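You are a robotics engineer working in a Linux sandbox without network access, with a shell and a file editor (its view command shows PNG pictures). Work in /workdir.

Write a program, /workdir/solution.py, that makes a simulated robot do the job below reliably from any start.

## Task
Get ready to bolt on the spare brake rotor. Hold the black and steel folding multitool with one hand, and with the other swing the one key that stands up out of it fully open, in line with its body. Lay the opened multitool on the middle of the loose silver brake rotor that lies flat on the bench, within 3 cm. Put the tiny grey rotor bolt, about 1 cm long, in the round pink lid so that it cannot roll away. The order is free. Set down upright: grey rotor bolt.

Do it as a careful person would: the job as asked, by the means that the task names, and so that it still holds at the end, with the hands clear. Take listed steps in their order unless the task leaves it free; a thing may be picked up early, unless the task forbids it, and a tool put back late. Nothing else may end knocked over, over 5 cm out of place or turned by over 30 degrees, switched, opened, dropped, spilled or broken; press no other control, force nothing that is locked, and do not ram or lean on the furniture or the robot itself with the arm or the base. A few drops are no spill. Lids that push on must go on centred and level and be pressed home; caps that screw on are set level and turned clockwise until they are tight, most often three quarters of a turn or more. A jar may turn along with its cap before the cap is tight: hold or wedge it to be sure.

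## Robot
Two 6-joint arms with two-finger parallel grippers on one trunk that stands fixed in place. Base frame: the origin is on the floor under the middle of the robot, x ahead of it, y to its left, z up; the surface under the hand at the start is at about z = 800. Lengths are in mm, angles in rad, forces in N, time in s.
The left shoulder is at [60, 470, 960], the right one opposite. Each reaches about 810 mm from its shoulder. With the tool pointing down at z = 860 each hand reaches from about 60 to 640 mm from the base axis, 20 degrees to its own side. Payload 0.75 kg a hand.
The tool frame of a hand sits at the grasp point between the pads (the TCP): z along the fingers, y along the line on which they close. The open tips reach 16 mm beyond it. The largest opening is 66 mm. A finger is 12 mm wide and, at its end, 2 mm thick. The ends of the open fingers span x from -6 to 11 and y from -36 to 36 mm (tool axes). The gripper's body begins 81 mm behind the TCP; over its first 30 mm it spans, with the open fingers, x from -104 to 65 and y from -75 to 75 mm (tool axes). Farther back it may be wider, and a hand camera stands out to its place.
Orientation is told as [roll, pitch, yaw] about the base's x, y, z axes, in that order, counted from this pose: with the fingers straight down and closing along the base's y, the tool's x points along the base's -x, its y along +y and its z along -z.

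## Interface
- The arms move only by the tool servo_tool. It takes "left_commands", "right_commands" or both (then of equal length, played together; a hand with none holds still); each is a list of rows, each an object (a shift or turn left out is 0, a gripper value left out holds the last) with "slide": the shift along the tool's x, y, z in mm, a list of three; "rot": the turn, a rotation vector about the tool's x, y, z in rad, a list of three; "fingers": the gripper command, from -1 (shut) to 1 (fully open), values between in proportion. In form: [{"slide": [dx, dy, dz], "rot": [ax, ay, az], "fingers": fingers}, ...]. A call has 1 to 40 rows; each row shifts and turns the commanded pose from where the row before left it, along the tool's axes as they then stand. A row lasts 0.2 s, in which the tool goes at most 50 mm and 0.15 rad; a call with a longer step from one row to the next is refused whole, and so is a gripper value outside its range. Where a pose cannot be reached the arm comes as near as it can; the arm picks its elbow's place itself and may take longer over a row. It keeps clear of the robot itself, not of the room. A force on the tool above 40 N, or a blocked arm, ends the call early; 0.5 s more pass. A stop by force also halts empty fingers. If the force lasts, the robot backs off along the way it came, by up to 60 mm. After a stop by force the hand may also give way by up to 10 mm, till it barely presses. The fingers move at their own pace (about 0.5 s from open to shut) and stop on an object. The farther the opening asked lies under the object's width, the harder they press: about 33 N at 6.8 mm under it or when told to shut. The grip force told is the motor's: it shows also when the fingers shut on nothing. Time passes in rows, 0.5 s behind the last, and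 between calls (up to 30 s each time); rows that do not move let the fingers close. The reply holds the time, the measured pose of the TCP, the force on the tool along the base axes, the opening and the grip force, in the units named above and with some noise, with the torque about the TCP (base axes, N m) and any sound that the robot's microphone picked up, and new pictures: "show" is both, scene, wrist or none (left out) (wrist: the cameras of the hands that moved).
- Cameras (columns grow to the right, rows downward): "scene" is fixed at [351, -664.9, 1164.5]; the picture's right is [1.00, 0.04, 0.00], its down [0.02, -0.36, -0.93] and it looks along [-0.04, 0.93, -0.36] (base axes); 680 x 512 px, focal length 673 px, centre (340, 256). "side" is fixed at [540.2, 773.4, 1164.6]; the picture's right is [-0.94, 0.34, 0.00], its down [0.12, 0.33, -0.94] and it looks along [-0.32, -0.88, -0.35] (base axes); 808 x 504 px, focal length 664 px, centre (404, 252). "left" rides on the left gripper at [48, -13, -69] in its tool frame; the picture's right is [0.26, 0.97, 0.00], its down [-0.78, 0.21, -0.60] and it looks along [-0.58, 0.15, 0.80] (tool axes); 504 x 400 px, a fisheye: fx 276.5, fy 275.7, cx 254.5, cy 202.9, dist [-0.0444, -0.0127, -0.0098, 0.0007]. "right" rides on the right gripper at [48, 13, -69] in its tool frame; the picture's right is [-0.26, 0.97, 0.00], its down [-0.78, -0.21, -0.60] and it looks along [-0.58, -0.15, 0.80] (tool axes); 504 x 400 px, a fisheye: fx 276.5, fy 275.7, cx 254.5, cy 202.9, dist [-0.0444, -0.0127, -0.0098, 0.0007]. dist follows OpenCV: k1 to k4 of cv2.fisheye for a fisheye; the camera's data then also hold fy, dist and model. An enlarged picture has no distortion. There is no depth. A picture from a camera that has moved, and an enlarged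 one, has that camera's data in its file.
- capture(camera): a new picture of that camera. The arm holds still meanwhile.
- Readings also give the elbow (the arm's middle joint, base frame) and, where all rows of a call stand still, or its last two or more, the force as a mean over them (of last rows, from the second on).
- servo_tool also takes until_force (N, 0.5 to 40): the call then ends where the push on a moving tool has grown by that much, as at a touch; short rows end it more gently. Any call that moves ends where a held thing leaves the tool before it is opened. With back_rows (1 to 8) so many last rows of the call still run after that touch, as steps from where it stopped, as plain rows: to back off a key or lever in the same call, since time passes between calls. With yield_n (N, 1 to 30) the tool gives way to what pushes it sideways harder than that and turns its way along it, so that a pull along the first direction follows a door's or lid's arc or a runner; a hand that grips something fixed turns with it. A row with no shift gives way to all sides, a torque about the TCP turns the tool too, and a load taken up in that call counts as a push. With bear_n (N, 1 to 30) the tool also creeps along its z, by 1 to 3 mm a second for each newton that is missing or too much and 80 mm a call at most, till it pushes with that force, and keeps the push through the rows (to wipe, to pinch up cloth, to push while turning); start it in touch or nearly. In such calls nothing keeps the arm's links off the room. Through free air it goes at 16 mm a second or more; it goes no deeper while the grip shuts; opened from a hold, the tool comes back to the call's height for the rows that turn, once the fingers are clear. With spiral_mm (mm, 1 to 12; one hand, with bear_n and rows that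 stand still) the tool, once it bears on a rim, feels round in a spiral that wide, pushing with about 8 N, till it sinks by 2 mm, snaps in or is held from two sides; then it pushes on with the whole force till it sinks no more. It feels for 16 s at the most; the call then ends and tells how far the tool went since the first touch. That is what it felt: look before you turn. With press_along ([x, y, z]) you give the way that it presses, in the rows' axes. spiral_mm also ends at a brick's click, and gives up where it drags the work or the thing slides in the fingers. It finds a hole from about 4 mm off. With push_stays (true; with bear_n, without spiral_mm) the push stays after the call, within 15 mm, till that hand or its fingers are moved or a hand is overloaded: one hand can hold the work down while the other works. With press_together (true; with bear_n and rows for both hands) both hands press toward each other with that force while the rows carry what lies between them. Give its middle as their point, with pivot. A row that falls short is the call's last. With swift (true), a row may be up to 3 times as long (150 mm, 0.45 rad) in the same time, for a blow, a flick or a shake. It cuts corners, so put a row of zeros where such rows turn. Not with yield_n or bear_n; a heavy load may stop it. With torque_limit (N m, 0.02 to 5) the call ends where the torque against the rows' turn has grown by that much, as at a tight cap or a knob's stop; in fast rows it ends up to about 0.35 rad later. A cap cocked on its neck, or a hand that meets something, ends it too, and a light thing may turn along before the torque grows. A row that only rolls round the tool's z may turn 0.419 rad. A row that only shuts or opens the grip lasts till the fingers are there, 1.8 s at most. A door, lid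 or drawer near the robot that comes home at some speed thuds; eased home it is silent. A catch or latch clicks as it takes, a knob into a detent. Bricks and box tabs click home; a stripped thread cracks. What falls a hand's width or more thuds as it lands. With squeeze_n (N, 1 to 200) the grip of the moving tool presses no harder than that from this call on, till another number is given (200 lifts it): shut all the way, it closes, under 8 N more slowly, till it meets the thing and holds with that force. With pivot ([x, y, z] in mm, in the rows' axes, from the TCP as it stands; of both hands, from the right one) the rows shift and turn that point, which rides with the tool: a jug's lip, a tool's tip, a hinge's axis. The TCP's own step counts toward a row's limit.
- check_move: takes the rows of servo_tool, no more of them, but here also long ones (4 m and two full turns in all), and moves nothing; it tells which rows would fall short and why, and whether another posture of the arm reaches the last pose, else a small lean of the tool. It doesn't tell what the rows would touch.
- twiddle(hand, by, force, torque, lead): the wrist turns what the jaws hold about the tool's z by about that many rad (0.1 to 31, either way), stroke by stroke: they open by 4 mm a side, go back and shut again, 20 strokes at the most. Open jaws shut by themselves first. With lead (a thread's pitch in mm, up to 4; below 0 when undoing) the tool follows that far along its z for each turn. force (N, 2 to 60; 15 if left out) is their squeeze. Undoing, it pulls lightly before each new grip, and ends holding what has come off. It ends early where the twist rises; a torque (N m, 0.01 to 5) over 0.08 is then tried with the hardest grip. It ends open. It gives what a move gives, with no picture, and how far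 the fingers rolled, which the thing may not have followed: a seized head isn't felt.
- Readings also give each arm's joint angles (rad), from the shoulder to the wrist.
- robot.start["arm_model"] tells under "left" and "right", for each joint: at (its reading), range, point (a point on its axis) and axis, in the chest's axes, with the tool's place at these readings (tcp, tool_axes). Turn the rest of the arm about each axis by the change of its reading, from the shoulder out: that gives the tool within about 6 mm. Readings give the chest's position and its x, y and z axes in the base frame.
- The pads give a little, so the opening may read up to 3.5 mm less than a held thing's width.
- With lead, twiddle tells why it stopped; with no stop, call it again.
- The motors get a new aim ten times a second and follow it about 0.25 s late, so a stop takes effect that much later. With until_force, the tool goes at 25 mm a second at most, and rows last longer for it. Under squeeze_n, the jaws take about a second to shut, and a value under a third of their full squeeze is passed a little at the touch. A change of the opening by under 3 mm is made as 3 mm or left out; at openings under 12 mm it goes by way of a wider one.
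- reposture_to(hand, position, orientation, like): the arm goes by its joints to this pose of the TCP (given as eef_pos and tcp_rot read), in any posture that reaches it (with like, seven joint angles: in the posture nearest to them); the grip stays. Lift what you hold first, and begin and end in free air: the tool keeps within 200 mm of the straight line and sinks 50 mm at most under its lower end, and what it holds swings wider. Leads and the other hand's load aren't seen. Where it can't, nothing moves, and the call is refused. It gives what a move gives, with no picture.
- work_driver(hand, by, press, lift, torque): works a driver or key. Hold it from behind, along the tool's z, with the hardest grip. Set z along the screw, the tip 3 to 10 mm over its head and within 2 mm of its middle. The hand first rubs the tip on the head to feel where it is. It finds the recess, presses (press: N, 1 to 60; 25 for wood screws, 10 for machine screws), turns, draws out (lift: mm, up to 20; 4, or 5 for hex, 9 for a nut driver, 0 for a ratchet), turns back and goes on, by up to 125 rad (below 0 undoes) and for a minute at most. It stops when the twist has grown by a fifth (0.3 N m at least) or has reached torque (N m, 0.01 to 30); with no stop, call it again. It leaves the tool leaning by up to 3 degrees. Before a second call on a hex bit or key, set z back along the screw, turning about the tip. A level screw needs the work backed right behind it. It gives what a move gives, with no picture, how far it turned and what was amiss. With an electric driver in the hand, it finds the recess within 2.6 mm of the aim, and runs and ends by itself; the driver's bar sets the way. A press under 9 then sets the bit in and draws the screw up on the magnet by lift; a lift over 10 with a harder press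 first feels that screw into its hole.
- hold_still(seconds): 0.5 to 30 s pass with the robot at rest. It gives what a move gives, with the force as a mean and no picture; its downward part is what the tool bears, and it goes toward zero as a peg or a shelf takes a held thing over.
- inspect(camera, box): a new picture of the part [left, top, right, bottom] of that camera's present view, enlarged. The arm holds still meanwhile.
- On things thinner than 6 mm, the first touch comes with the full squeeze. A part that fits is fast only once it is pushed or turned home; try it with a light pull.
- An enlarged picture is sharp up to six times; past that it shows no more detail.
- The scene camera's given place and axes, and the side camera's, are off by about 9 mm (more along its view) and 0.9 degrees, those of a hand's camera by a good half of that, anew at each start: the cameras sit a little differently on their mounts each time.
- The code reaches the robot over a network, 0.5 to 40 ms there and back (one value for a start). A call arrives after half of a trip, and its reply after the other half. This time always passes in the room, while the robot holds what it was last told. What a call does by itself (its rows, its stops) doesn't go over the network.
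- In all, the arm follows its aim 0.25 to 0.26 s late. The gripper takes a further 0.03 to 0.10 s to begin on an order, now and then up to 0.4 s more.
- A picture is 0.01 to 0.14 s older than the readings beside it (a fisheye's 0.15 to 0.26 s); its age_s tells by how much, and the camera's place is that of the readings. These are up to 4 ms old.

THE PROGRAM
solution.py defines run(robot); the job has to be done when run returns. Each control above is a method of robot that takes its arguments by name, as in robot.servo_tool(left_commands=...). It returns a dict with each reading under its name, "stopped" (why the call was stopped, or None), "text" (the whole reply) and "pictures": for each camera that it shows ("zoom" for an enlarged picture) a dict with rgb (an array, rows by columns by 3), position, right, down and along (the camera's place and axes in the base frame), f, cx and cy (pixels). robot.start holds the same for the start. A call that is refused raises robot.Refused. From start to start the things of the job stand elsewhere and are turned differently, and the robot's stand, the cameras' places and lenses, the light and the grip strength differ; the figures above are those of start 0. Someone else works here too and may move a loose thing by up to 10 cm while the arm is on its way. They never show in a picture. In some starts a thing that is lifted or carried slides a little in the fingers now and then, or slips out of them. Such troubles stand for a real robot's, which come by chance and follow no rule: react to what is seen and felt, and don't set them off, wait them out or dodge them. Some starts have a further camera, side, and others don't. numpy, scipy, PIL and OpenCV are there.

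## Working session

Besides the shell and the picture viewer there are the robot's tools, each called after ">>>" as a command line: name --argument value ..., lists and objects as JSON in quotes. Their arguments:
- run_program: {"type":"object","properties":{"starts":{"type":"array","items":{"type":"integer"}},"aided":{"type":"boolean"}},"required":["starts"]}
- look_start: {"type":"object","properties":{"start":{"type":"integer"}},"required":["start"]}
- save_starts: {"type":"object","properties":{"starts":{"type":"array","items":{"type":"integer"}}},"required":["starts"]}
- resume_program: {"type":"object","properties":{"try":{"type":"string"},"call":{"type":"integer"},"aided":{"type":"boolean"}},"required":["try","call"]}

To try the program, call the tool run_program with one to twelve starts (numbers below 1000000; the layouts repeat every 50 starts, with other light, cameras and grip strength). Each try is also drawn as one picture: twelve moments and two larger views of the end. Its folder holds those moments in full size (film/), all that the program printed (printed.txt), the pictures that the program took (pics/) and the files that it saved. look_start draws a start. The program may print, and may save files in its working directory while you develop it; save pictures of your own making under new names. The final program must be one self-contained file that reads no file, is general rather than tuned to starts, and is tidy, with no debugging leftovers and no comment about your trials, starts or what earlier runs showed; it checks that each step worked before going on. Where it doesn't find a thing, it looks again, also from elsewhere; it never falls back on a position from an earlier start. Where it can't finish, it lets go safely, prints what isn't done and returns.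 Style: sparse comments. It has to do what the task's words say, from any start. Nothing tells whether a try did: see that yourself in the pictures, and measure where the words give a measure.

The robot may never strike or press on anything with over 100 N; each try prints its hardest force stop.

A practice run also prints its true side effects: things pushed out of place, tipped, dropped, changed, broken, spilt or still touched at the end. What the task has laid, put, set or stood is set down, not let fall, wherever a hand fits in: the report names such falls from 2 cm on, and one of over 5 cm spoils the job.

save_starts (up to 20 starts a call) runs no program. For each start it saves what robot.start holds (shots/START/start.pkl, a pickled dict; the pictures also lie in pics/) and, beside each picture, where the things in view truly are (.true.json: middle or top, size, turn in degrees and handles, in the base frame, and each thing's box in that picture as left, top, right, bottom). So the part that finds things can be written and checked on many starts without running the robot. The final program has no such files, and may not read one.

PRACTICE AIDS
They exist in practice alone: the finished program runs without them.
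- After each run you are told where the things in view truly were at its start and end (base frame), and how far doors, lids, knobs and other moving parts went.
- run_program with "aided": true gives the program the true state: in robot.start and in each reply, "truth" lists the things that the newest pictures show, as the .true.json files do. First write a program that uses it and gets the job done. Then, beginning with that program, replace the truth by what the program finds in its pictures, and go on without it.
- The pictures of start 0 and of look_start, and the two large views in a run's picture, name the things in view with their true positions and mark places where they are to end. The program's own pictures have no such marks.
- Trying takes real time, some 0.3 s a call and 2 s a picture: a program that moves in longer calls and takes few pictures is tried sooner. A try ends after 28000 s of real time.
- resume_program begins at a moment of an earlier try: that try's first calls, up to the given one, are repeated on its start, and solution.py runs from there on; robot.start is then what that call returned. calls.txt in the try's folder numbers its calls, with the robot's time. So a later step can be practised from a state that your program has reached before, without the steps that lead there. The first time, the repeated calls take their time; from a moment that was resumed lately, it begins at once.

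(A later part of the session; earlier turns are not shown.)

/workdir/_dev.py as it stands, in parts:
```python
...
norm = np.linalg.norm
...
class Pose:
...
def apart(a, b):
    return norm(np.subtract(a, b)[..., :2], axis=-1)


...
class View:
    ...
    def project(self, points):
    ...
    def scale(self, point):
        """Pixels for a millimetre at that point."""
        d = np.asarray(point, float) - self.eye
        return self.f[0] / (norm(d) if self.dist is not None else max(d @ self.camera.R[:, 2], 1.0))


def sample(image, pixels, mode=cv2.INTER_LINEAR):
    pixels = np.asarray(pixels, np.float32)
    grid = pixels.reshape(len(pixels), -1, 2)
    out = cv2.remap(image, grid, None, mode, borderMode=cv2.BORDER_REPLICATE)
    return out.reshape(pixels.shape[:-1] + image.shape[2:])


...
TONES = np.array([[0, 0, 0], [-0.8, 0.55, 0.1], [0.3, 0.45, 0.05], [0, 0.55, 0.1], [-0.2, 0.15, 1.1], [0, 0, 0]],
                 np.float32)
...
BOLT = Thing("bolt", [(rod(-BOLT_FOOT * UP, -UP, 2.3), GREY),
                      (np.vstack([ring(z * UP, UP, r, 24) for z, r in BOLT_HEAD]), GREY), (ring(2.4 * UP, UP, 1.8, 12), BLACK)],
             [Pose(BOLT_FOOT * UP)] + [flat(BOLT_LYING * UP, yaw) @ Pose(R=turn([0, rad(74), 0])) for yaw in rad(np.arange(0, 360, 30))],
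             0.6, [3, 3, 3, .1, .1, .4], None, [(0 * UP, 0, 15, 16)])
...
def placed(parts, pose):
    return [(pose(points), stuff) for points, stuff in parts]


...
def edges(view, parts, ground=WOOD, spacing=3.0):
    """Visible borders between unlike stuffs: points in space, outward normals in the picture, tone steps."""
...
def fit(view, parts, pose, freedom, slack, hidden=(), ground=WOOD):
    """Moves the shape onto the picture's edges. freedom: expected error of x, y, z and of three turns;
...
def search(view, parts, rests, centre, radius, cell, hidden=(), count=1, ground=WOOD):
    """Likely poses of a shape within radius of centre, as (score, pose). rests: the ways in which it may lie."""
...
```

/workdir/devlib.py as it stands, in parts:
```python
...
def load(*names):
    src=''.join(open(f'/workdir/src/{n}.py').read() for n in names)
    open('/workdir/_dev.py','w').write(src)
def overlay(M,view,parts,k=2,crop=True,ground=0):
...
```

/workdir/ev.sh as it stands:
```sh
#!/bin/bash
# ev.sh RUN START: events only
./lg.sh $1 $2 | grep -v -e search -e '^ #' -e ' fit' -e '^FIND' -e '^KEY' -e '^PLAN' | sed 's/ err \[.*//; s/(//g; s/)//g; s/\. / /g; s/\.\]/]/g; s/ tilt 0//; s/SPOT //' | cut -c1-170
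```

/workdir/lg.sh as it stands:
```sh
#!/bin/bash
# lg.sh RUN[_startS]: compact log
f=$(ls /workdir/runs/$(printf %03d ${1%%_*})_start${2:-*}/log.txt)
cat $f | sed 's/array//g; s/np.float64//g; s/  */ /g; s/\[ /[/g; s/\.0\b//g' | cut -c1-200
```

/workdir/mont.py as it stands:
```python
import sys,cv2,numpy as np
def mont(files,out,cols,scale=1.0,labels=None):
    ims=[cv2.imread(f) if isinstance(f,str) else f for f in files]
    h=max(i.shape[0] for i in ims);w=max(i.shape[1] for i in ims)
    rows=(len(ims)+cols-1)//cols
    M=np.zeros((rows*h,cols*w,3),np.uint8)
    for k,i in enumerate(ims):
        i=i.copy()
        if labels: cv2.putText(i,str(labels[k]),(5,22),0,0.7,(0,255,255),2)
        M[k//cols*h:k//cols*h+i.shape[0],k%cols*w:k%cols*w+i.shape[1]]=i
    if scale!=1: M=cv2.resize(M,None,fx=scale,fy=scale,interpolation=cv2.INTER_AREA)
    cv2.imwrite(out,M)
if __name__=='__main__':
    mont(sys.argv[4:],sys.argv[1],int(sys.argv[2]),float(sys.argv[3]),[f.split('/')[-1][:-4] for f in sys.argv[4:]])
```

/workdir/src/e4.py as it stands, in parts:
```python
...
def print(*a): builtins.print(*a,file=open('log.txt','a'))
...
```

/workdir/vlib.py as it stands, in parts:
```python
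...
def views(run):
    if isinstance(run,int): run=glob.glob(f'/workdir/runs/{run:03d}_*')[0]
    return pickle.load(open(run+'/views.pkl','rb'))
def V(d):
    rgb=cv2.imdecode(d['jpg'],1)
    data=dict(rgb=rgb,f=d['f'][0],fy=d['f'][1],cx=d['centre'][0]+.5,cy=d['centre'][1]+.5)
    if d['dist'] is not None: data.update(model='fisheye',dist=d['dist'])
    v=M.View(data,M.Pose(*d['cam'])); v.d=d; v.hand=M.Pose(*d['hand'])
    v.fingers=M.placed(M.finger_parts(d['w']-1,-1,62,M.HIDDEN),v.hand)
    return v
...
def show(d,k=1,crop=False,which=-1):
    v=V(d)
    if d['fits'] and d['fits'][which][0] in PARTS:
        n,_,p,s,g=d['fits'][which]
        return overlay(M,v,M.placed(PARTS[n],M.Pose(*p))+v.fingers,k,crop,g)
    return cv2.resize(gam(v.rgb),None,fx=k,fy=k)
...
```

View /workdir/v/a.png

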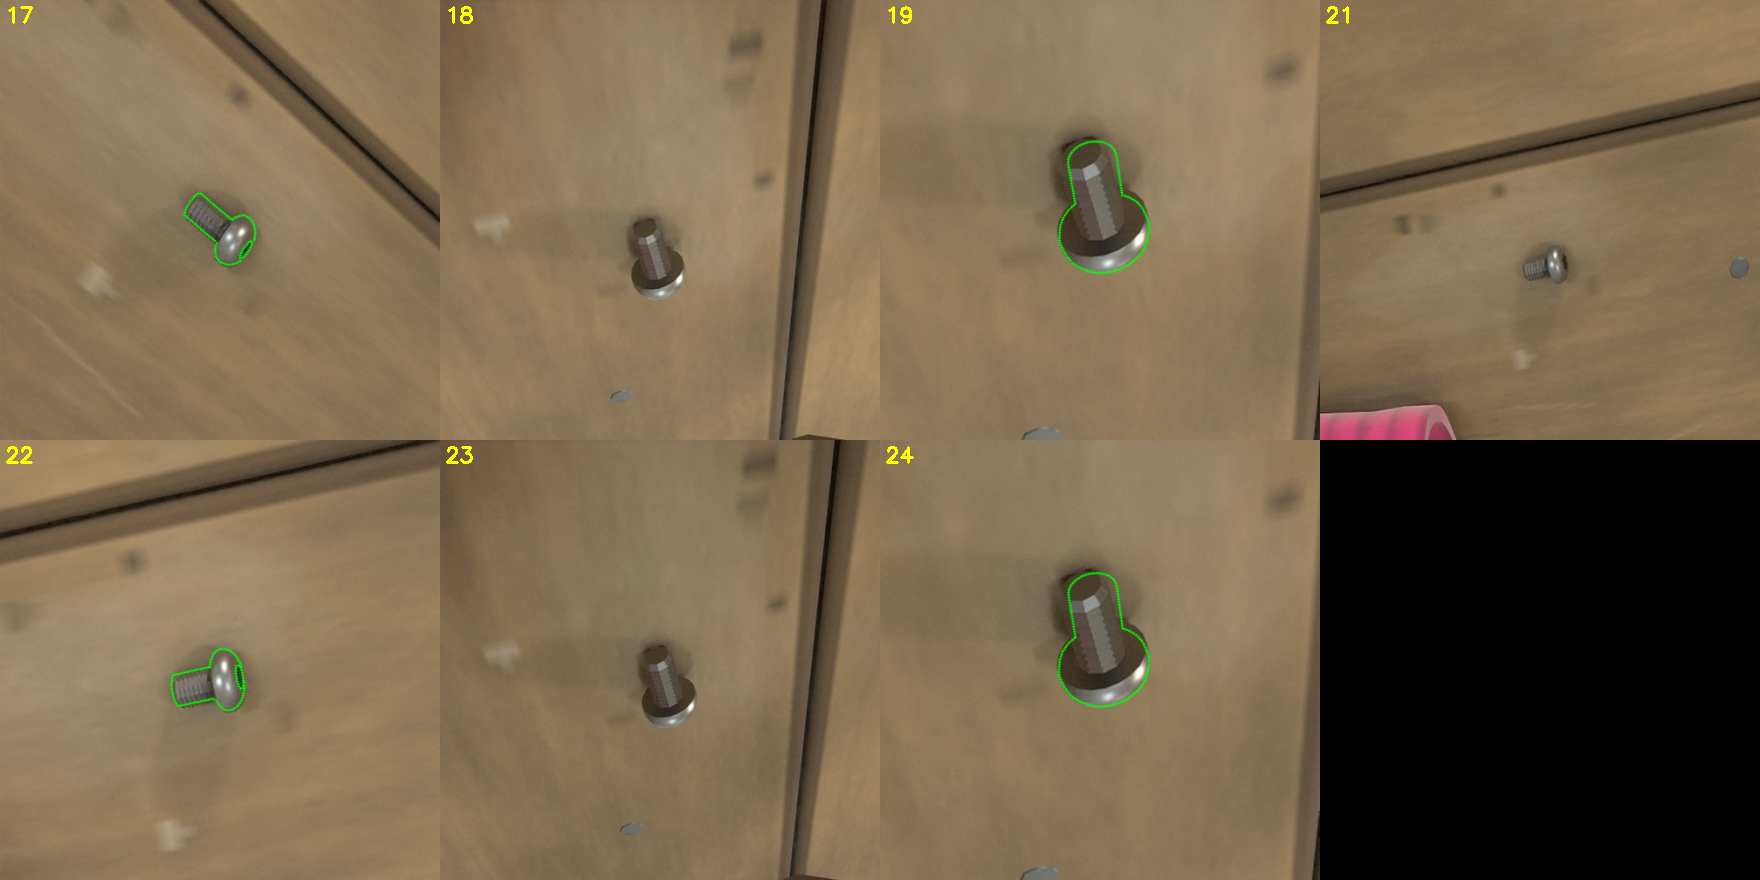

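```bash
cd /workdir; cat devlib.py | head -60; ls -d runs/02* | head -60; cat > t22.py <<'E'
from vlib import *
import itertools
out=[]
for run in sorted(glob.glob('runs/01[5-9]_*')+glob.glob('runs/02*')):
    try: vs=views(run)
    except Exception: continue
    for i,d in enumerate(vs):
        fs=[f for f in d['fits'] if f[0]=='bolt']
        t=d['truth'].get('spare bolt')
        if not fs or not t: continue
        n,p0,p,s,g=fs[-1]
        if t['centre'][2]>811: continue
        off=np.linalg.norm(p[0][:2]-t['centre'][:2])
        out.append(dict(run=run,i=i,d=d,p0=p0,p=p,s=s,g=g,off=off,lying=t['tilt']>40))
pickle.dump(out,open('bolts.pkl','wb'))
print(len(out), sum(o['off']<18 for o in out), sum(o['off']<18 and o['lying'] for o in out))
E
python3 t22.py
```

```text
import pickle,numpy as np,sys,cv2,json,glob
from mont import mont
np.set_printoptions(precision=2,suppress=True,linewidth=200)
def start(s): return pickle.load(open(f'/workdir/shots/{s}/start.pkl','rb'))
def truth(s):
    T={}
    for f in glob.glob(f'/workdir/shots/{s}/pics/*.true.json'):
        for t in json.load(open(f))['things']: T[t['name']]=t
    return T
def loadpic(f):
    f=f[:-4] if f.endswith('.png') else f
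    p=json.load(open(f+'.json'))
    for k in ('position','right','down','along','dist'):
        if k in p: p[k]=np.array(p[k],float)
    p['rgb']=cv2.imread(f+'.png')[:,:,::-1].copy()
    return p
def load(*names):
    src=''.join(open(f'/workdir/src/{n}.py').read() for n in names)
    open('/workdir/_dev.py','w').write(src)
def overlay(M,view,parts,k=2,crop=True,ground=0):
    pts,n,st=M.edges(view,parts,ground)
    im=cv2.resize((255*(view.rgb[...,::-1]/255.)**0.7).astype('u1'),None,fx=k,fy=k,interpolation=cv2.INTER_CUBIC)
    uv=(view.project(pts)+0.5)*k-0.5
    for u,v in uv: cv2.circle(im,(int(u*8),int(v*8)),6,(0,255,0),-1,cv2.LINE_AA,3)
    if crop and len(uv):
        a=np.maximum(uv.min(0)-25,0).astype(int);b=(uv.max(0)+25).astype(int)
        im=im[a[1]:b[1],a[0]:b[0]]
    return im
def lastrun(k=1): return sorted(glob.glob('/workdir/runs/*'))[-k]
def gam(rgb,g=0.7): return (255*(rgb[...,::-1]/255.)**g).astype('u1')
runs/020_start13
runs/021_start13
runs/022_start13
runs/023_start1
runs/023_start35
runs/023_start39
runs/023_start40
runs/023_start49
runs/023_start8
runs/024_start1
runs/024_start15
runs/024_start28
runs/024_start30
runs/024_start34
runs/024_start4
runs/024_start40
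runs/024_start45
runs/024_start47
runs/024_start48
runs/024_start6
runs/024_start7
runs/025_start30
runs/025_start34
runs/026_start14
runs/026_start15
runs/026_start28
runs/026_start30
runs/026_start34
runs/026_start45
runs/026_start47
runs/026_start48
305 267 125
```

```bash
cd /workdir; cat > t23.py <<'E'
from vlib import *
B=pickle.load(open('bolts.pkl','rb'))
rows=[];ims=[]
for o in B:
    v=V(o['d']); pose=M.Pose(*o['p'])
    parts=M.placed(M.BOLT.parts,pose)+v.fingers
    pts,n,st=M.edges(v,parts,o['g'])
    if len(pts)<10: continue
    px=v.project(pts); k=np.abs(st[:,0])<0.5
    a=M.sample(v.smooth,(px-2.5*n)[:,None])[:,0]; b=M.sample(v.smooth,(px+2.5*n)[:,None])[:,0]
    step=(a-b)[k]
    o['step']=step
    if o['off']<18: rows.append([o['g'],o['lying'],*np.percentile(step[:,0],[25,50,75]),*np.percentile(step[:,1],[25,50,75]),np.median(step[:,2]),o['s']])
R=np.array(rows)
for g in (0,4):
  for l in (0,1):
    r=R[(R[:,0]==g)&(R[:,1]==l)]
    if len(r): print(g,l,len(r)); print(np.percentile(r[:,2:],[5,25,50,75,95],axis=0))
low=sorted([o for o in B if o['off']<18],key=lambda o:o['s'])[:32]
def im(o):
    i=show(o['d'],1,True); return cv2.resize(i,(220,220))
mont([im(o) for o in low],'v/a.png',8,1.0,[f"{o['s']:.2f} {o['run'][5:8]}/{o['run'][14:]}" for o in low])
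print([round(o['s'],2) for o in B if o['off']>=18])
E
python3 t23.py
```

```text
0 0 104
[[-0.31 -0.2  -0.09  0.13  0.22  0.28  0.06  0.59]
 [-0.24 -0.11  0.03  0.17  0.24  0.31  0.08  0.64]
 [-0.17 -0.06  0.09  0.19  0.28  0.34  0.09  0.69]
 [-0.11  0.    0.21  0.21  0.31  0.37  0.09  0.73]
 [-0.05  0.08  0.37  0.26  0.34  0.41  0.1   0.81]]
0 1 90
[[-0.31 -0.15 -0.05 -0.01  0.07  0.22  0.03  0.35]
 [-0.22 -0.07  0.01  0.03  0.12  0.27  0.05  0.41]
 [-0.13 -0.03  0.08  0.08  0.16  0.3   0.06  0.49]
 [-0.1   0.01  0.19  0.12  0.23  0.32  0.07  0.57]
 [-0.03  0.1   0.3   0.17  0.25  0.36  0.09  0.68]]
4 0 38
[[-0.46 -0.25 -0.17  0.03  0.1   0.18 -0.63  0.54]
 [-0.32 -0.22 -0.12  0.07  0.12  0.2  -0.58  0.62]
 [-0.29 -0.2  -0.1   0.08  0.14  0.21 -0.55  0.66]
 [-0.26 -0.16 -0.07  0.1   0.15  0.22 -0.51  0.73]
 [-0.21 -0.13 -0.02  0.13  0.18  0.24 -0.48  0.76]]
4 1 35
[[-0.6  -0.4  -0.28 -0.03  0.02  0.12 -0.46  0.33]
 [-0.54 -0.25 -0.08 -0.02  0.04  0.16 -0.37  0.4 ]
 [-0.46 -0.09  0.03  0.01  0.07  0.19 -0.32  0.42]
 [-0.25  0.    0.09  0.03  0.1   0.21 -0.28  0.48]
 [-0.15  0.03  0.13  0.05  0.12  0.23 -0.23  0.54]]
[np.float64(0.11), np.float64(0.12), np.float64(0.11), np.float64(0.15), np.float64(0.11), np.float64(0.3), np.float64(0.05), np.float64(0.17), np.float64(0.0), np.float64(0.16), np.float64(0.0), np.float64(0.17), np.float64(0.0), np.float64(0.19), np.float64(0.17), np.float64(0.36), np.float64(0.24), np.float64(0.13), np.float64(0.19), np.float64(0.16), np.float64(0.24), np.float64(0.19), np.float64(0.18), np.float64(0.1), np.float64(0.38), np.float64(0.19), np.float64(0.26), np.float64(0.16), np.float64(0.21), np.float64(0.12), np.float64(0.13), np.float64(0.41), np.float64(0.29), np.float64(0.09), np.float64(0.17), np.float64(0.23), np.float64(0.21), np.float64(0.26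)]
```

View /workdir/v/a.png

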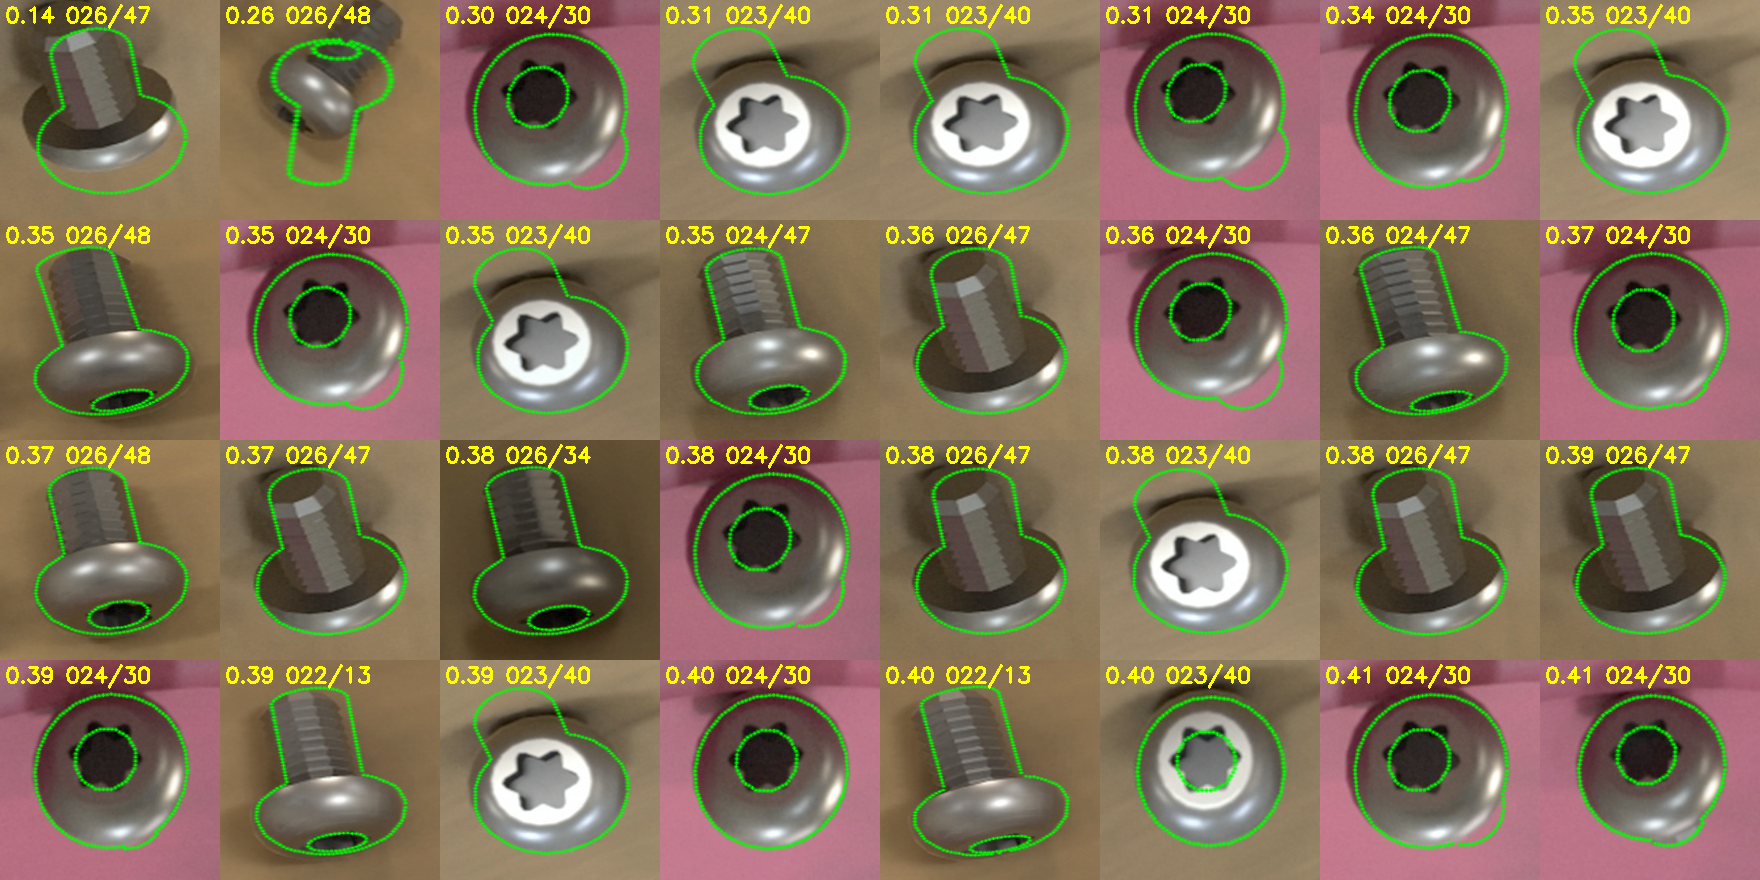

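```bash
cd /workdir; cat > t24.py <<'E'
from vlib import *
from multiprocessing import Pool
S=[]
for run in sorted(glob.glob('runs/01[5-9]_*')+glob.glob('runs/02*')):
    try: vs=views(run)
    except Exception: continue
    for i,d in enumerate(vs):
        ss=[s for s in d['searches'] if s[0]=='bolt']
        t=d['truth'].get('spare bolt')
        if not ss or not t or t['centre'][2]>811: continue
        lid=d['truth'].get('pink tub lid')
        c=ss[0][1]
        S.append(dict(run=run,i=i,d=d,c=c,r=ss[0][2],t=np.array(t['centre']),lying=t['tilt']>40,g=4 if c[2]>801 else 0))
B=pickle.load(open('bolts.pkl','rb'))
def ev(tone):
    M.TONES[M.GREY]=tone
    tp=[];fp=[]
    for o in S:
        v=V(o['d']); cell=max(.6,min(1.2,0.8/v.scale(o['c'])))
        f=M.search(v,M.BOLT.parts,M.BOLT.rests,o['c'],o['r'],cell,v.fingers,4,o['g'])
        near=[(s,p) for s,p in f if M.apart(p.p,o['t'])<18]; far=[s for s,p in f if M.apart(p.p,o['t'])>=18]
        if M.apart(o['c'],o['t'])<o['r']+5 and near: tp.append((near[0][0],o['lying'],(near[0][1].tilt>1)==o['lying']))
        if far: fp.append(far[0])
    tp=np.array(tp,float)
    st=[];sf=[]
    for o in B:
        v=V(o['d']); p0=M.Pose(*o['p0'])
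        p,s=M.fit(v,M.BOLT.parts,p0,M.BOLT.freedom,v.scale(p0.p)*1.6,v.fingers,o['g'])
        (st if o['off']<18 else sf).append((s,o['lying'],M.norm(p.p-o['p'][0])))
    st=np.array(st,float);sf=np.array(sf,float)
    P=lambda a,q=(2,10,50):np.percentile(a,q).round(2)
    return f"{tone} search up {P(tp[tp[:,1]==0,0])} lying {P(tp[tp[:,1]==1,0])} wrongpose {int((tp[:,2]==0).sum())} false {P(fp,(50,90,98,100))} | fit up {P(st[st[:,1]==0,0])} lying {P(st[st[:,1]==1,0])} false {P(sf[:,0],(50,90,100))} moved {P(st[:,2],(50,90,98))}"
if __name__=='__main__':
    print(len(S))
    with Pool(4) as p:
        for r in p.imap(ev,[(0,.55,.1),(0,.35,.08),(-.1,.35,.08),(-.2,.4,.1),(-.2,.3,.08),(-.3,.35,.08),(-.3,.25,.07),(-.15,.22,.06)]): print(r)
E
nproc; time python3 t24.py
```

```text
2
291
(0, 0.55, 0.1) search up [0.81 0.85 0.9 ] lying [0.25 0.47 0.7 ] wrongpose 1 false [0.08 0.3  0.5  0.65] | fit up [0.5  0.53 0.65] lying [0.31 0.39 0.48] false [0.18 0.32 0.57] moved [0.41 1.57 3.86]
(0, 0.35, 0.08) search up [0.81 0.84 0.9 ] lying [0.39 0.53 0.75] wrongpose 1 false [0.09 0.51 0.58 0.71] | fit up [0.53 0.57 0.7 ] lying [0.39 0.45 0.55] false [0.18 0.33 0.59] moved [0.55 1.83 4.02]
(-0.1, 0.35, 0.08) search up [0.81 0.84 0.9 ] lying [0.43 0.56 0.75] wrongpose 1 false [0.1  0.5  0.59 0.74] | fit up [0.53 0.58 0.72] lying [0.42 0.47 0.56] false [0.17 0.33 0.62] moved [0.55 1.71 3.98]
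(-0.2, 0.4, 0.1) search up [0.8  0.84 0.9 ] lying [0.42 0.56 0.76] wrongpose 1 false [0.11 0.44 0.55 0.77] | fit up [0.54 0.6  0.71] lying [0.4  0.45 0.55] false [0.17 0.33 0.61] moved [0.48 1.46 4.07]
(-0.2, 0.3, 0.08) search up [0.79 0.82 0.88] lying [0.46 0.59 0.75] wrongpose 3 false [0.1  0.53 0.63 0.76] | fit up [0.56 0.63 0.74] lying [0.44 0.48 0.59] false [0.16 0.34 0.6 ] moved [0.56 1.78 4.01]
(-0.3, 0.35, 0.08) search up [0.78 0.81 0.88] lying [0.47 0.57 0.76] wrongpose 2 false [0.11 0.48 0.59 0.77] | fit up [0.56 0.63 0.74] lying [0.45 0.48 0.56] false [0.17 0.32 0.64] moved [0.48 1.42 3.6 ]
(-0.3, 0.25, 0.07) search up [0.74 0.78 0.84] lying [0.47 0.6  0.73] wrongpose 10 false [0.12 0.56 0.7  0.77] | fit up [0.59 0.65 0.74] lying [0.44 0.49 0.62] false [0.18 0.33 0.62] moved [0.54 1.55 3.95]
(-0.15, 0.22, 0.06) search up [0.77 0.8  0.86] lying [0.43 0.57 0.73] wrongpose 10 false [0.12 0.63 0.81 0.89] | fit up [0.58 0.63 0.74] lying [0.43 0.48 0.64] false [0.2  0.32 0.58] moved [0.7  2.03 4.13]
real	1m51.271s
user	3m36.366s
sys	0m2.701s
```

```bash
cd /workdir; cat > t25.py <<'E'
from t24 import *
M.TONES[M.GREY]=(-.3,.35,.08)
F=[];T=[]
for o in S:
    v=V(o['d']); cell=max(.6,min(1.2,0.8/v.scale(o['c'])))
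    f=M.search(v,M.BOLT.parts,M.BOLT.rests,o['c'],o['r'],cell,v.fingers,4,o['g'])
    for s,p in f:
        if s>0.25:
            q,sh=M.fit(v,M.BOLT.parts,p,M.BOLT.freedom,v.scale(p.p)*1.6,v.fingers,o['g'])
            (F if M.apart(p.p,o['t'])>=18 else T).append((s,sh,o,v,q))
print('true',np.array(sorted([(s+sh,s,sh) for s,sh,*_ in T])[:14]).T)
F.sort(key=lambda f:-f[0]-f[1])
ims=[cv2.resize(overlay(M,v,M.placed(M.BOLT.parts,q),3,True,o['g']),(220,220)) for s,sh,o,v,q in F[:24]]
mont(ims,'v/a.png',8,1.0,[f"{s:.2f} {sh:.2f} {o['run'][6:8]}/{o['run'][14:]}" for s,sh,o,v,q in F[:24]])
E
time python3 t25.py
```

```text
true [[0.42 0.51 0.57 0.58 0.58 0.65 0.66 0.75 0.76 0.8  0.96 0.96 0.97 1.  ]
 [0.25 0.29 0.33 0.4  0.58 0.65 0.51 0.75 0.76 0.8  0.44 0.56 0.47 0.48]
 [0.17 0.22 0.25 0.18 0.   0.   0.14 0.   0.   0.   0.52 0.4  0.5  0.52]]
real	0m28.154s
user	0m26.466s
sys	0m1.914s
```

View /workdir/v/a.png

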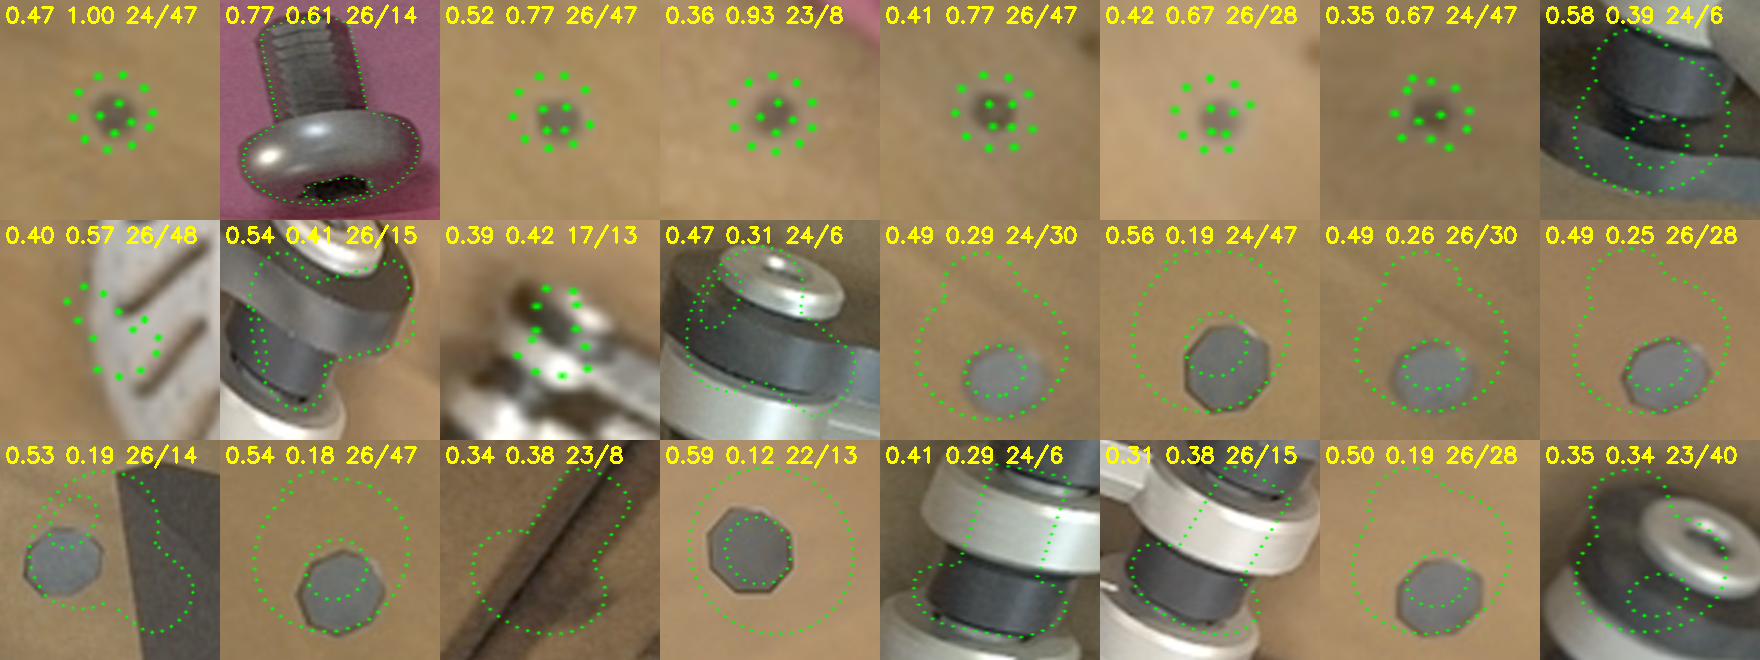

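```bash
cd /workdir; cat > t26.py <<'E'
from t24 import *
M.TONES[M.GREY]=(-.3,.35,.08)
cache={}
R=[]
for o in S:
    vs=cache.get(o['run']) or cache.setdefault(o['run'],views(o['run']))
    v=V(o['d']); cell=max(.6,min(1.2,0.8/v.scale(o['c'])))
    f=M.search(v,M.BOLT.parts,M.BOLT.rests,o['c'],o['r'],cell,v.fingers,4,o['g'])
    j=o['i']+1
    while j<len(vs) and not vs[j]['searches'] and vs[j]['fits'] and vs[j]['fits'][-1][0]=='bolt':
        z=V(vs[j]); p0=vs[j]['fits'][-1][1][0]
        for s,p in f:
            if M.apart(p.p,p0)<5:
                q,sh=M.fit(z,M.BOLT.parts,p,M.BOLT.freedom,z.scale(p.p)*(cell+.9),z.fingers,o['g'])
                R.append((M.apart(p.p,o['t'])<20,o['r']>=35,o['lying'],s,sh,o['run'][5:],j)); break
        j+=1
for true in (1,0):
  for fresh in (1,0):
    r=sorted([x for x in R if x[0]==true and x[1]==fresh],key=lambda x:(x[3]+x[4])*(1 if true else -1))
    print('true' if true else 'false','fresh' if fresh else 'follow',len(r))
    for x in r[:9]: print(f'   {x[3]+x[4]:.2f} = {x[3]:.2f}+{x[4]:.2f}',x[2],x[5],x[6])
E
time python3 t26.py
```

```text
true fresh 94
   0.83 = 0.58+0.25 True 026_start48 53
   0.85 = 0.59+0.26 True 026_start48 15
   0.96 = 0.65+0.31 True 024_start1 16
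   1.25 = 0.76+0.49 True 024_start30 129
   1.26 = 0.71+0.56 True 026_start34 17
   1.28 = 0.76+0.52 True 024_start30 46
   1.29 = 0.83+0.46 True 022_start13 14
   1.29 = 0.80+0.49 False 026_start34 34
   1.30 = 0.80+0.49 False 026_start34 89
true follow 174
   0.82 = 0.77+0.05 True 026_start14 124
   0.92 = 0.47+0.45 True 024_start30 125
   0.94 = 0.47+0.46 True 024_start30 126
   0.95 = 0.48+0.47 True 024_start30 33
   0.95 = 0.44+0.51 True 024_start30 113
   0.95 = 0.48+0.47 True 024_start30 32
   0.96 = 0.44+0.52 True 024_start30 114
   1.00 = 0.53+0.47 True 024_start30 134
   1.01 = 0.56+0.45 True 023_start8 33
false fresh 16
   0.86 = 0.49+0.37 True 026_start48 50
   0.78 = 0.51+0.27 True 026_start48 48
   0.78 = 0.37+0.40 True 026_start48 40
   0.75 = 0.50+0.24 True 026_start48 47
   0.74 = 0.54+0.20 True 026_start47 15
   0.72 = 0.40+0.32 True 026_start48 41
   0.71 = 0.56+0.15 True 024_start47 14
   0.71 = 0.48+0.22 True 026_start48 16
   0.70 = 0.49+0.20 True 026_start28 14
false follow 7
   0.67 = 0.49+0.19 True 024_start47 11
   0.64 = 0.62+0.02 True 023_start40 29
   0.61 = 0.61+0.01 True 023_start40 37
   0.60 = 0.60+0.00 True 023_start40 21
   0.60 = 0.47+0.13 True 026_start47 11
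   0.09 = 0.09+0.00 True 026_start48 11
   0.03 = 0.03+0.00 True 026_start34 13
real	0m28.543s
user	0m28.012s
sys	0m0.368s
```

```bash
cd /workdir; ./ev.sh 26 14 | cut -c1-190
```

```text
BOLT_STEP #2 t2
 right pink lid [411.2, -78.9, 800 ], -1, 0 true [416, -80, 806] yaw 2
 right pink lid [399.6, -75.2, 800 ], 0, 0 true [416, -80, 806] yaw 2
 right pink lid [405.8, -83.3, 800 ], 0, 0 true [416, -80, 806] yaw 2
 right pink lid [410.3, -79.8, 800 ], 0, 0 true [416, -80, 806] yaw 2
 right pink lid [403 , -82.8, 800 ], 0, 0 true [416, -80, 806] yaw 2
 right bolt [365.1, -249.3, 808.6], 0, 0 true [374, -250, 805] yaw 33
 -> plan_bolt [0.63, 0.09]
 right bolt [363.5, -249.5, 808.6], -7, 0 true [374, -250, 805] yaw 33
 -> plan_bolt [0.63, 0.09]
 right bolt [362.9, -249.6, 808.6], -9, 0 true [374, -250, 805] yaw 33
 right bolt [362.8, -249.6, 808.6], -7, 0 true [374, -250, 805] yaw 33
FEEL_FLOOR #28 t42 [363.6 -249.1 800.4] 800
 right bolt [365.1, -248.2, 808.6], -7, 0 true [374, -250, 805] yaw 33
TAKE #53 t67 right bolt [365.1 -248.2 808.6] 
CARRY #54 t69 right [388.6 -99 807 ]
 HELD v16 [0.24] change [-0.2 -0.8 1.7] [-14.2 1 -0.3] [0 -0 -3.6] at [387.2 -99.2 829.4] 6 0.4 true [399, -104, 828] yaw 44 tilt 9
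 right pink lid [405.8, -77.8, 800 ], 0, 0 true [416, -80, 806] yaw 2
CARRY #59 t74 right [391.5 -94.1 807 ]
 HELD v19 [0.21] change [-0.1 -0.7 1.6] [-13.4 1.5 -0.4] [0 -0 -3.6] at [391.5 -94.4 828.5] 6 0.3 true [403, -99, 827] yaw 44 tilt 9
 right pink lid [406.3, -77.9, 800 ], 0, 0 true [416, -80, 806] yaw 2
PUT_DOWN #63 t76 right [391.9 -94.1 807 ]
MOVED spare bolt [403, -100, 813] [404, -98, 810] 9
MOVED spare bolt [404, -98, 810] [404, -98, 807] 6
 -> bolt_step None
BOLT_STEP #72 t87
 right pink lid [403.8, -82.1, 800 ], 0, 0 true [416, -80, 806] yaw 2
 right bolt [393.2, -96 , 810.6], -6, 0 true [404, -98, 807] yaw 41
 -> bolt_step True
MULTITOOL_STEP #78 t94
 right multitool [577.8, -36.7, 807 ], -92, 0 true [591, -39, 807] yaw -90 key 70
 right multitool [571.3, -34.8, 807 ], -91, 0 true [591, -39, 807] yaw -90 key 70
 key v29 71 clarity 0.70 body yaw -91 true [591, -39, 807] yaw -90 key 70
SHIFT #86 t103 [571.3 -34.8 807 ] 
 -> plan_shift ['right', [4, 2.79, 0.82], [340., 125., 807], -90]
 right multitool [579.6, -41 , 807 ], -92, 0 true [591, -39, 807] yaw -90 key 70
 right multitool [579 , -39.1, 807 ], -91, 0 true [591, -39, 807] yaw -90 key 70
 right multitool [578.3, -40.5, 807 ], -91, 0 true [591, -39, 807] yaw -90 key 70
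TAKE #98 t126 right multitool [578.3 -40.5 807 ] 
CARRY #99 t128 right [340 121.7 804.5]
MOVED spare bolt [404, -98, 807] [396, -108, 805] 74
MOVED pink tub lid [416, -80, 806] [412, -88, 806] 0
 TEXT ['stopped in row 10 right hand: the held thing left the tool; the commanded pose is now the measured one']
TROUBLE the right arm stopped in row 10 right hand: the held thing left the tool; the commanded pose is now the measured one
RECOVER #101 t133
MULTITOOL_STEP #108 t146
 left brake rotor [531.8, 150 , 800 ], -1, 0 true [528, 150, 801] yaw 8
 left brake rotor [528.5, 155.4, 800 ], 0, 0 true [528, 150, 801] yaw 8
 left brake rotor [529.1, 152.6, 800 ], 0, 0 true [528, 150, 801] yaw 8
 left brake rotor [529 , 152.4, 800 ], 0, 0 true [528, 150, 801] yaw 8
 left pink lid [414.9, -86 , 800 ], 0, 0 true [412, -88, 806] yaw 0
 left multitool [483 , 32.1, 807 ], -115, 0 true [492, 26, 807] yaw -115 key 70.2
 left multitool [483.6, 32 , 807 ], -115, 0 true [492, 26, 807] yaw -115 key 70.2
 key v44 70 clarity 0.89 body yaw -115 true [492, 26, 807] yaw -115 key 70.2
SHIFT #128 t177 [483.6 32 807 ] 
 -> plan_shift ['right', [4, 3.14, 0.7], [340., 110., 807], -90]
 right multitool [480.4, 23.8, 807 ], -116, 0 true [492, 26, 807] yaw -115 key 70.2
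 right multitool [479 , 23.6, 807 ], -116, 0 true [492, 26, 807] yaw -115 key 70.2
 right multitool [480., 25., 807], -116, 0 true [492, 26, 807] yaw -115 key 70.2
TAKE #146 t208 right multitool [480 25 807] 
CARRY #147 t211 right [340 106.1 805.2]
 HELD v49 [0.51] change [1.2 2.2 -1 ] [0.1 -2.3 0.7] [-4.2 -0 1.1] at [340.8 111.5 827.8] -90 0.1 true [354, 111, 828] yaw -87 key 70.2
PUT_DOWN #150 t217 right [340 106.1 805.2]
 -> multitool_step None
MULTITOOL_STEP #158 t227
 left multitool [343.8, 115.2, 807 ], -88, 0 true [353, 111, 807] yaw -88 key 70.2
 left multitool [343.4, 115.4, 807 ], -88, 0 true [353, 111, 807] yaw -88 key 70.2
 key v54 70 clarity 0.82 body yaw -88 true [353, 111, 807] yaw -88 key 70.2
 left brake rotor [518.7, 156.6, 800 ], 0, 0 true [528, 150, 801] yaw 8
 left multitool [343.5, 116.9, 807 ], -88, 0 true [353, 111, 807] yaw -88 key 70.2
 left multitool [343.3, 116.6, 807 ], -88, 0 true [353, 111, 807] yaw -88 key 70.2
 left multitool [343.3, 115.9, 807 ], -88, 0 true [353, 111, 807] yaw -88 key 70.2
TAKE #184 t276 left multitool [343.3 115.9 807 ] 
SWING_KEY #185 t278
 right multitool [333.9, 109.7, 807 ], -88, 0 true [354, 110, 808] yaw -87 key 70.2
 key v62 70 clarity 0.66 body yaw -88 true [354, 110, 808] yaw -87 key 70.2
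 right multitool [335 , 110.5, 807 ], -88, 0 true [355, 110, 807] yaw -87 key 70.2
STROKE #194 t294 [335 110.5 807 ] key_cross 1.22 2.27 0.21
 STEP aim 82 behind [-1.3 2.5 0.9] force [4.4 1.2 0.4] body [335 110.4 807 ] true [355, 110, 807] yaw -87 key 87.8 Fl [4 -3 7]
 STEP aim 94 behind [-1.3 1.8 1.2] force [3.7 2.2 1 ] body [334.9 110.3 807.1] true [355, 110, 807] yaw -87 key 101.5 Fl [4 -3 7]
 STEP aim 106 behind [0.5 -1.4 1.7] force [4 1.5 1.9] body [334.8 110.3 807.1] true [355, 110, 807] yaw -87 key 109.2 Fl [3 -4 7]
 STEP aim 118 behind [1.9 -2 2 ] force [4.9 0.4 2.8] body [334.8 110.4 807.1] true [355, 110, 807] yaw -87 key 118 Fl [3 -3 7]
 STEP aim 130 behind [3.6 -1.9 1.9] force [6.7 -0.5 3.8] body [334.8 110.4 807 ] true [355, 110, 807] yaw -87 key 126.8 Fl [3 -3 7]
 STEP aim 130 behind [-1.4 -0.5 1.3] force [6 -0.8 4.4] body [334.8 110.5 806.9] true [355, 110, 807] yaw -87 key 135.8 Fl [2 -3 8]
 right multitool [335.7, 109.9, 807 ], -87, 0 true [355, 110, 807] yaw -87 key 135.9
 key v66 136 clarity 0.91 body yaw -87 true [355, 110, 807] yaw -87 key 135.9
 right multitool [338.9, 111.7, 807 ], -87, 0 true [355, 111, 807] yaw -86 key 135.9
 right multitool [337.9, 111.6, 807 ], -87, 0 true [355, 111, 807] yaw -86 key 135.9
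STROKE #218 t326 [337.9 111.6 807 ] key_fork 2.37 3.25 0.16
 STEP aim 145 behind [-5.8 -2.2 2.4] force [2.1 -1.1 1.2] body [337.9 111.6 807 ] true [355, 111, 807] yaw -86 key 143 Fl [2 -3 8]
 STEP aim 154 behind [0.6 0.5 2.5] force [2.4 -0.9 2.5] body [338.1 111.7 806.9] true [355, 111, 807] yaw -86 key 143 Fl [2 -3 9]
 STEP aim 163 behind [5.1 2 2.6] force [4.9 0.1 3.8] body [338.1 111.8 806.8] true [355, 111, 807] yaw -86 key 144.3 Fl [1 -3 6]
 STEP aim 172 behind [-1.8 0 3.2] force [4 0.1 5.4] body [338.2 112 806.8] true [355, 111, 807] yaw -86 key 160.9 Fl [0 -4 7]
 STEP aim 181 behind [0.1 -0.3 2.7] force [4.1 -0 6 ] body [339.2 112.9 806.7] true [356, 112, 807] yaw -86 key 167.1 Fl [1 -2 8]
 STEP aim 186 behind [0.5 -0.6 2.4] force [4.3 -0.3 6 ] body [340.3 113.9 806.8] true [358, 113, 807] yaw -85 key 171.4 Fl [-1 -1 8]
 right multitool [338.4, 113.1, 807 ], -86, 0 true [357, 113, 807] yaw -85 key 171.5
 key v72 172 clarity 0.96 body yaw -86 true [357, 113, 807] yaw -85 key 171.5
 right multitool [342.3, 114.1, 807 ], -86, 0 true [358, 114, 807] yaw -85 key 171.5
 right multitool [342.7, 115.3, 807 ], -85, 0 true [357, 114, 807] yaw -85 key 171.5
STROKE #244 t364 [342.7 115.3 807 ] key_fork 3 3.25 0.16
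 STEP aim 181 behind [0.7 -1.6 0.1] force [5.4 -0.8 0 ] body [342.7 115.3 806.9] true [357, 114, 807] yaw -85 key 176.2 Fl [2 -2 10]
 STEP aim 186 behind [1.5 -1.9 0.2] force [6.1 -1.8 0.1] body [342.9 115.6 806.9] true [357, 114, 807] yaw -85 key 180 Fl [1 -2 10]
 right multitool [338.8, 113.3, 807 ], -85, 0 true [358, 114, 807] yaw -85 key 180
 key v78 180 clarity 0.96 body yaw -85 true [358, 114, 807] yaw -85 key 180
 HELD v79 [0.72] change [1 0.3 0.9] [-1.4 -0.9 0.6] [-17.5 -0 12.9] at [347.3 119.3 806.6] -86 0.8 true [357, 114, 807] yaw -85 key 180
CARRY #258 t386 left [516 184 806.5]
 TEXT ['stopped in row 8 left hand: the held thing left the tool; the commanded pose is now the measured one']
TROUBLE the left arm stopped in row 8 left hand: the held thing left the tool; the commanded pose is now the measured one
RECOVER #260 t391
MULTITOOL_STEP #266 t403
 left multitool None true [392, 126, 807] yaw -83 key 172.6
 left multitool [380.9, 132.7, 807 ], -83, 0 true [392, 126, 807] yaw -83 key 172.6
 left multitool [382.2, 131.1, 807 ], -83, 0 true [392, 126, 807] yaw -83 key 172.6
 key v85 172 clarity 0.85 body yaw -83 true [392, 126, 807] yaw -83 key 172.6
 left brake rotor [517.8, 157.3, 800 ], 0, 0 true [528, 150, 801] yaw 8
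 left multitool [381.6, 132.1, 807 ], -83, 0 true [392, 126, 807] yaw -83 key 172.6
 left multitool [381.7, 131.8, 807 ], -83, 0 true [392, 126, 807] yaw -83 key 172.6
 left multitool [381.9, 131.7, 807 ], -83, 0 true [392, 126, 807] yaw -83 key 172.6
TAKE #288 t441 left multitool [381.9 131.7 807 ] 
SWING_KEY #289 t443
 right multitool [373.4, 125 , 807 ], -84, 0 true [392, 125, 808] yaw -83 key 172.6
 key v93 175 clarity 0.90 body yaw -84 true [392, 125, 807] yaw -83 key 172.6
 right multitool [377.7, 127 , 807 ], -84, 0 true [392, 125, 807] yaw -83 key 172.6
 right multitool [377.4, 128.4, 807 ], -84, 0 true [392, 125, 807] yaw -83 key 172.6
STROKE #305 t467 [377.4 128.4 807 ] key_fork 3.05 3.25 0.16
 STEP aim 184 behind [0.4 0.1 1.6] force [5.2 0 0.8] body [377.3 128.4 807 ] true [392, 125, 807] yaw -83 key 180 Fl [1 -2 8]
 STEP aim 186 behind [1.9 -0.9 1.6] force [6.2 -0.4 1.6] body [377.4 128.6 807.2] true [392, 125, 807] yaw -83 key 180 Fl [0 -2 10]
 right multitool [374.2, 125.9, 807 ], -83, 0 true [393, 126, 807] yaw -83 key 180
 key v99 181 clarity 0.94 body yaw -83 true [393, 126, 807] yaw -83 key 180
 HELD v100 [0.69] change [0.9 -0 0.6] [-1.9 -0.8 -0.4] [-19.1 0 13.6] at [382.8 132.6 807 ] -83 0.7 true [393, 126, 807] yaw -83 key 180
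CARRY #319 t490 left [514.9 186.4 806 ]
 HELD v101 [0.39] change [0.2 0.1 -1 ] [1.4 0.9 0.2] [-19.1 0 13.6] at [516 164.5 825.5] -84 0.4 true [527, 156, 822] yaw -85 tilt 8 key 180
 left brake rotor [517 , 159.3, 800 ], 0, 0 true [528, 150, 801] yaw 8
CARRY #325 t496 left [514.1 188.4 806 ]
 HELD v104 [0.4] change [0.3 0.1 -0.9] [1.5 0.6 0.3] [-19.1 0 13.6] at [514 165 825.7] -85 0.3 true [525, 157, 822] yaw -85 tilt 8 key 180
 left brake rotor [517.3, 159.2, 800 ], 0, 0 true [528, 150, 801] yaw 8
PUT_DOWN #329 t498 left [514.4 188.4 806 ]
 -> multitool_step None
MULTITOOL_STEP #337 t509
 left multitool [519.6, 163 , 809 ], -84, 0 true [530, 156, 809] yaw -84 key 179.3
 left multitool [520 , 163.3, 809 ], -84, 0 true [530, 156, 809] yaw -84 key 179.3
 key v111 179 clarity 0.80 body yaw -84 true [530, 156, 809] yaw -84 key 179.3
 left brake rotor [517.7, 157 , 800 ], 0, 0 true [528, 150, 801] yaw 8
 -> multitool_step True
BOLT_STEP #347 t522
 right pink lid [397.2, -90.8, 800 ], 0, 0 true [412, -88, 806] yaw 0
 right bolt [381.9, -112.6, 806.7], -118, 74 true [396, -108, 805] yaw 7 tilt 74
 -> plan_bolt [-2.06, -0.35]
 right bolt [377.6, -107.1, 806.7], -115, 74 true [396, -108, 805] yaw 7 tilt 74
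 -> plan_bolt [1.14, 0.54]
 right bolt [380.9, -115.4, 806.7], -120, 74 true [396, -108, 805] yaw 7 tilt 74
 right bolt [381.1, -115.2, 806.7], -118, 74 true [396, -108, 805] yaw 7 tilt 74
FEEL_FLOOR #364 t556 [382.3 -112.6 804.5] 802
 right bolt [384.3, -109.9, 806.7], -119, 74 true [396, -109, 805] yaw 7 tilt 74
TAKE #375 t567 right bolt [384.3 -109.9 806.7] 
MOVED spare bolt [396, -108, 805] [399, -109, 806] 73
CARRY #376 t570 right [382.4 -107.1 808.9]
 HELD v124 [0.13] change [-0.3 0.1 0.2] [-0.3 -1.6 0.1] [0.9 0 -1.4] at [383.9 -107.5 829.6] 164 6.4 true [395, -111, 827] yaw -51 tilt 13
 right pink lid [400.6, -89.4, 800 ], 0, 0 true [412, -88, 806] yaw 0
CARRY #381 t578 right [385.8 -105.7 808.9]
 HELD v127 [0.13] change [-0.3 0.1 0.1] [-0.3 -1.1 0.1] [0.9 0 -1.4] at [386.3 -105 830.2] 164 6.3 true [398, -108, 828] yaw -51 tilt 13
 right pink lid [399.9, -88.5, 800 ], 0, 0 true [412, -88, 806] yaw 0
PUT_DOWN #385 t579 right [385.2 -104.7 808.9]
MOVED spare bolt [397, -108, 813] [396, -108, 810] 13
MOVED spare bolt [396, -108, 810] [398, -107, 808] 13
 -> bolt_step None
BOLT_STEP #393 t590
 right pink lid [396.9, -91.4, 800 ], 0, 0 true [412, -88, 806] yaw 0
 right bolt [386.7, -108.3, 810.6], 0, 0 true [399, -106, 807] yaw -52
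 -> bolt_step True
MULTITOOL_STEP #399 t599
 left multitool [519.5, 163.3, 809 ], -84, 0 true [530, 156, 809] yaw -84 key 179.3
 left multitool [519.6, 163.1, 809 ], -84, 0 true [530, 156, 809] yaw -84 key 179.3
 key v137 179 clarity 0.79 body yaw -84 true [530, 156, 809] yaw -84 key 179.3
 left brake rotor [517.4, 156.9, 800 ], 0, 0 true [528, 150, 801] yaw 8
 -> multitool_step True
RECOVER #409 t615
```

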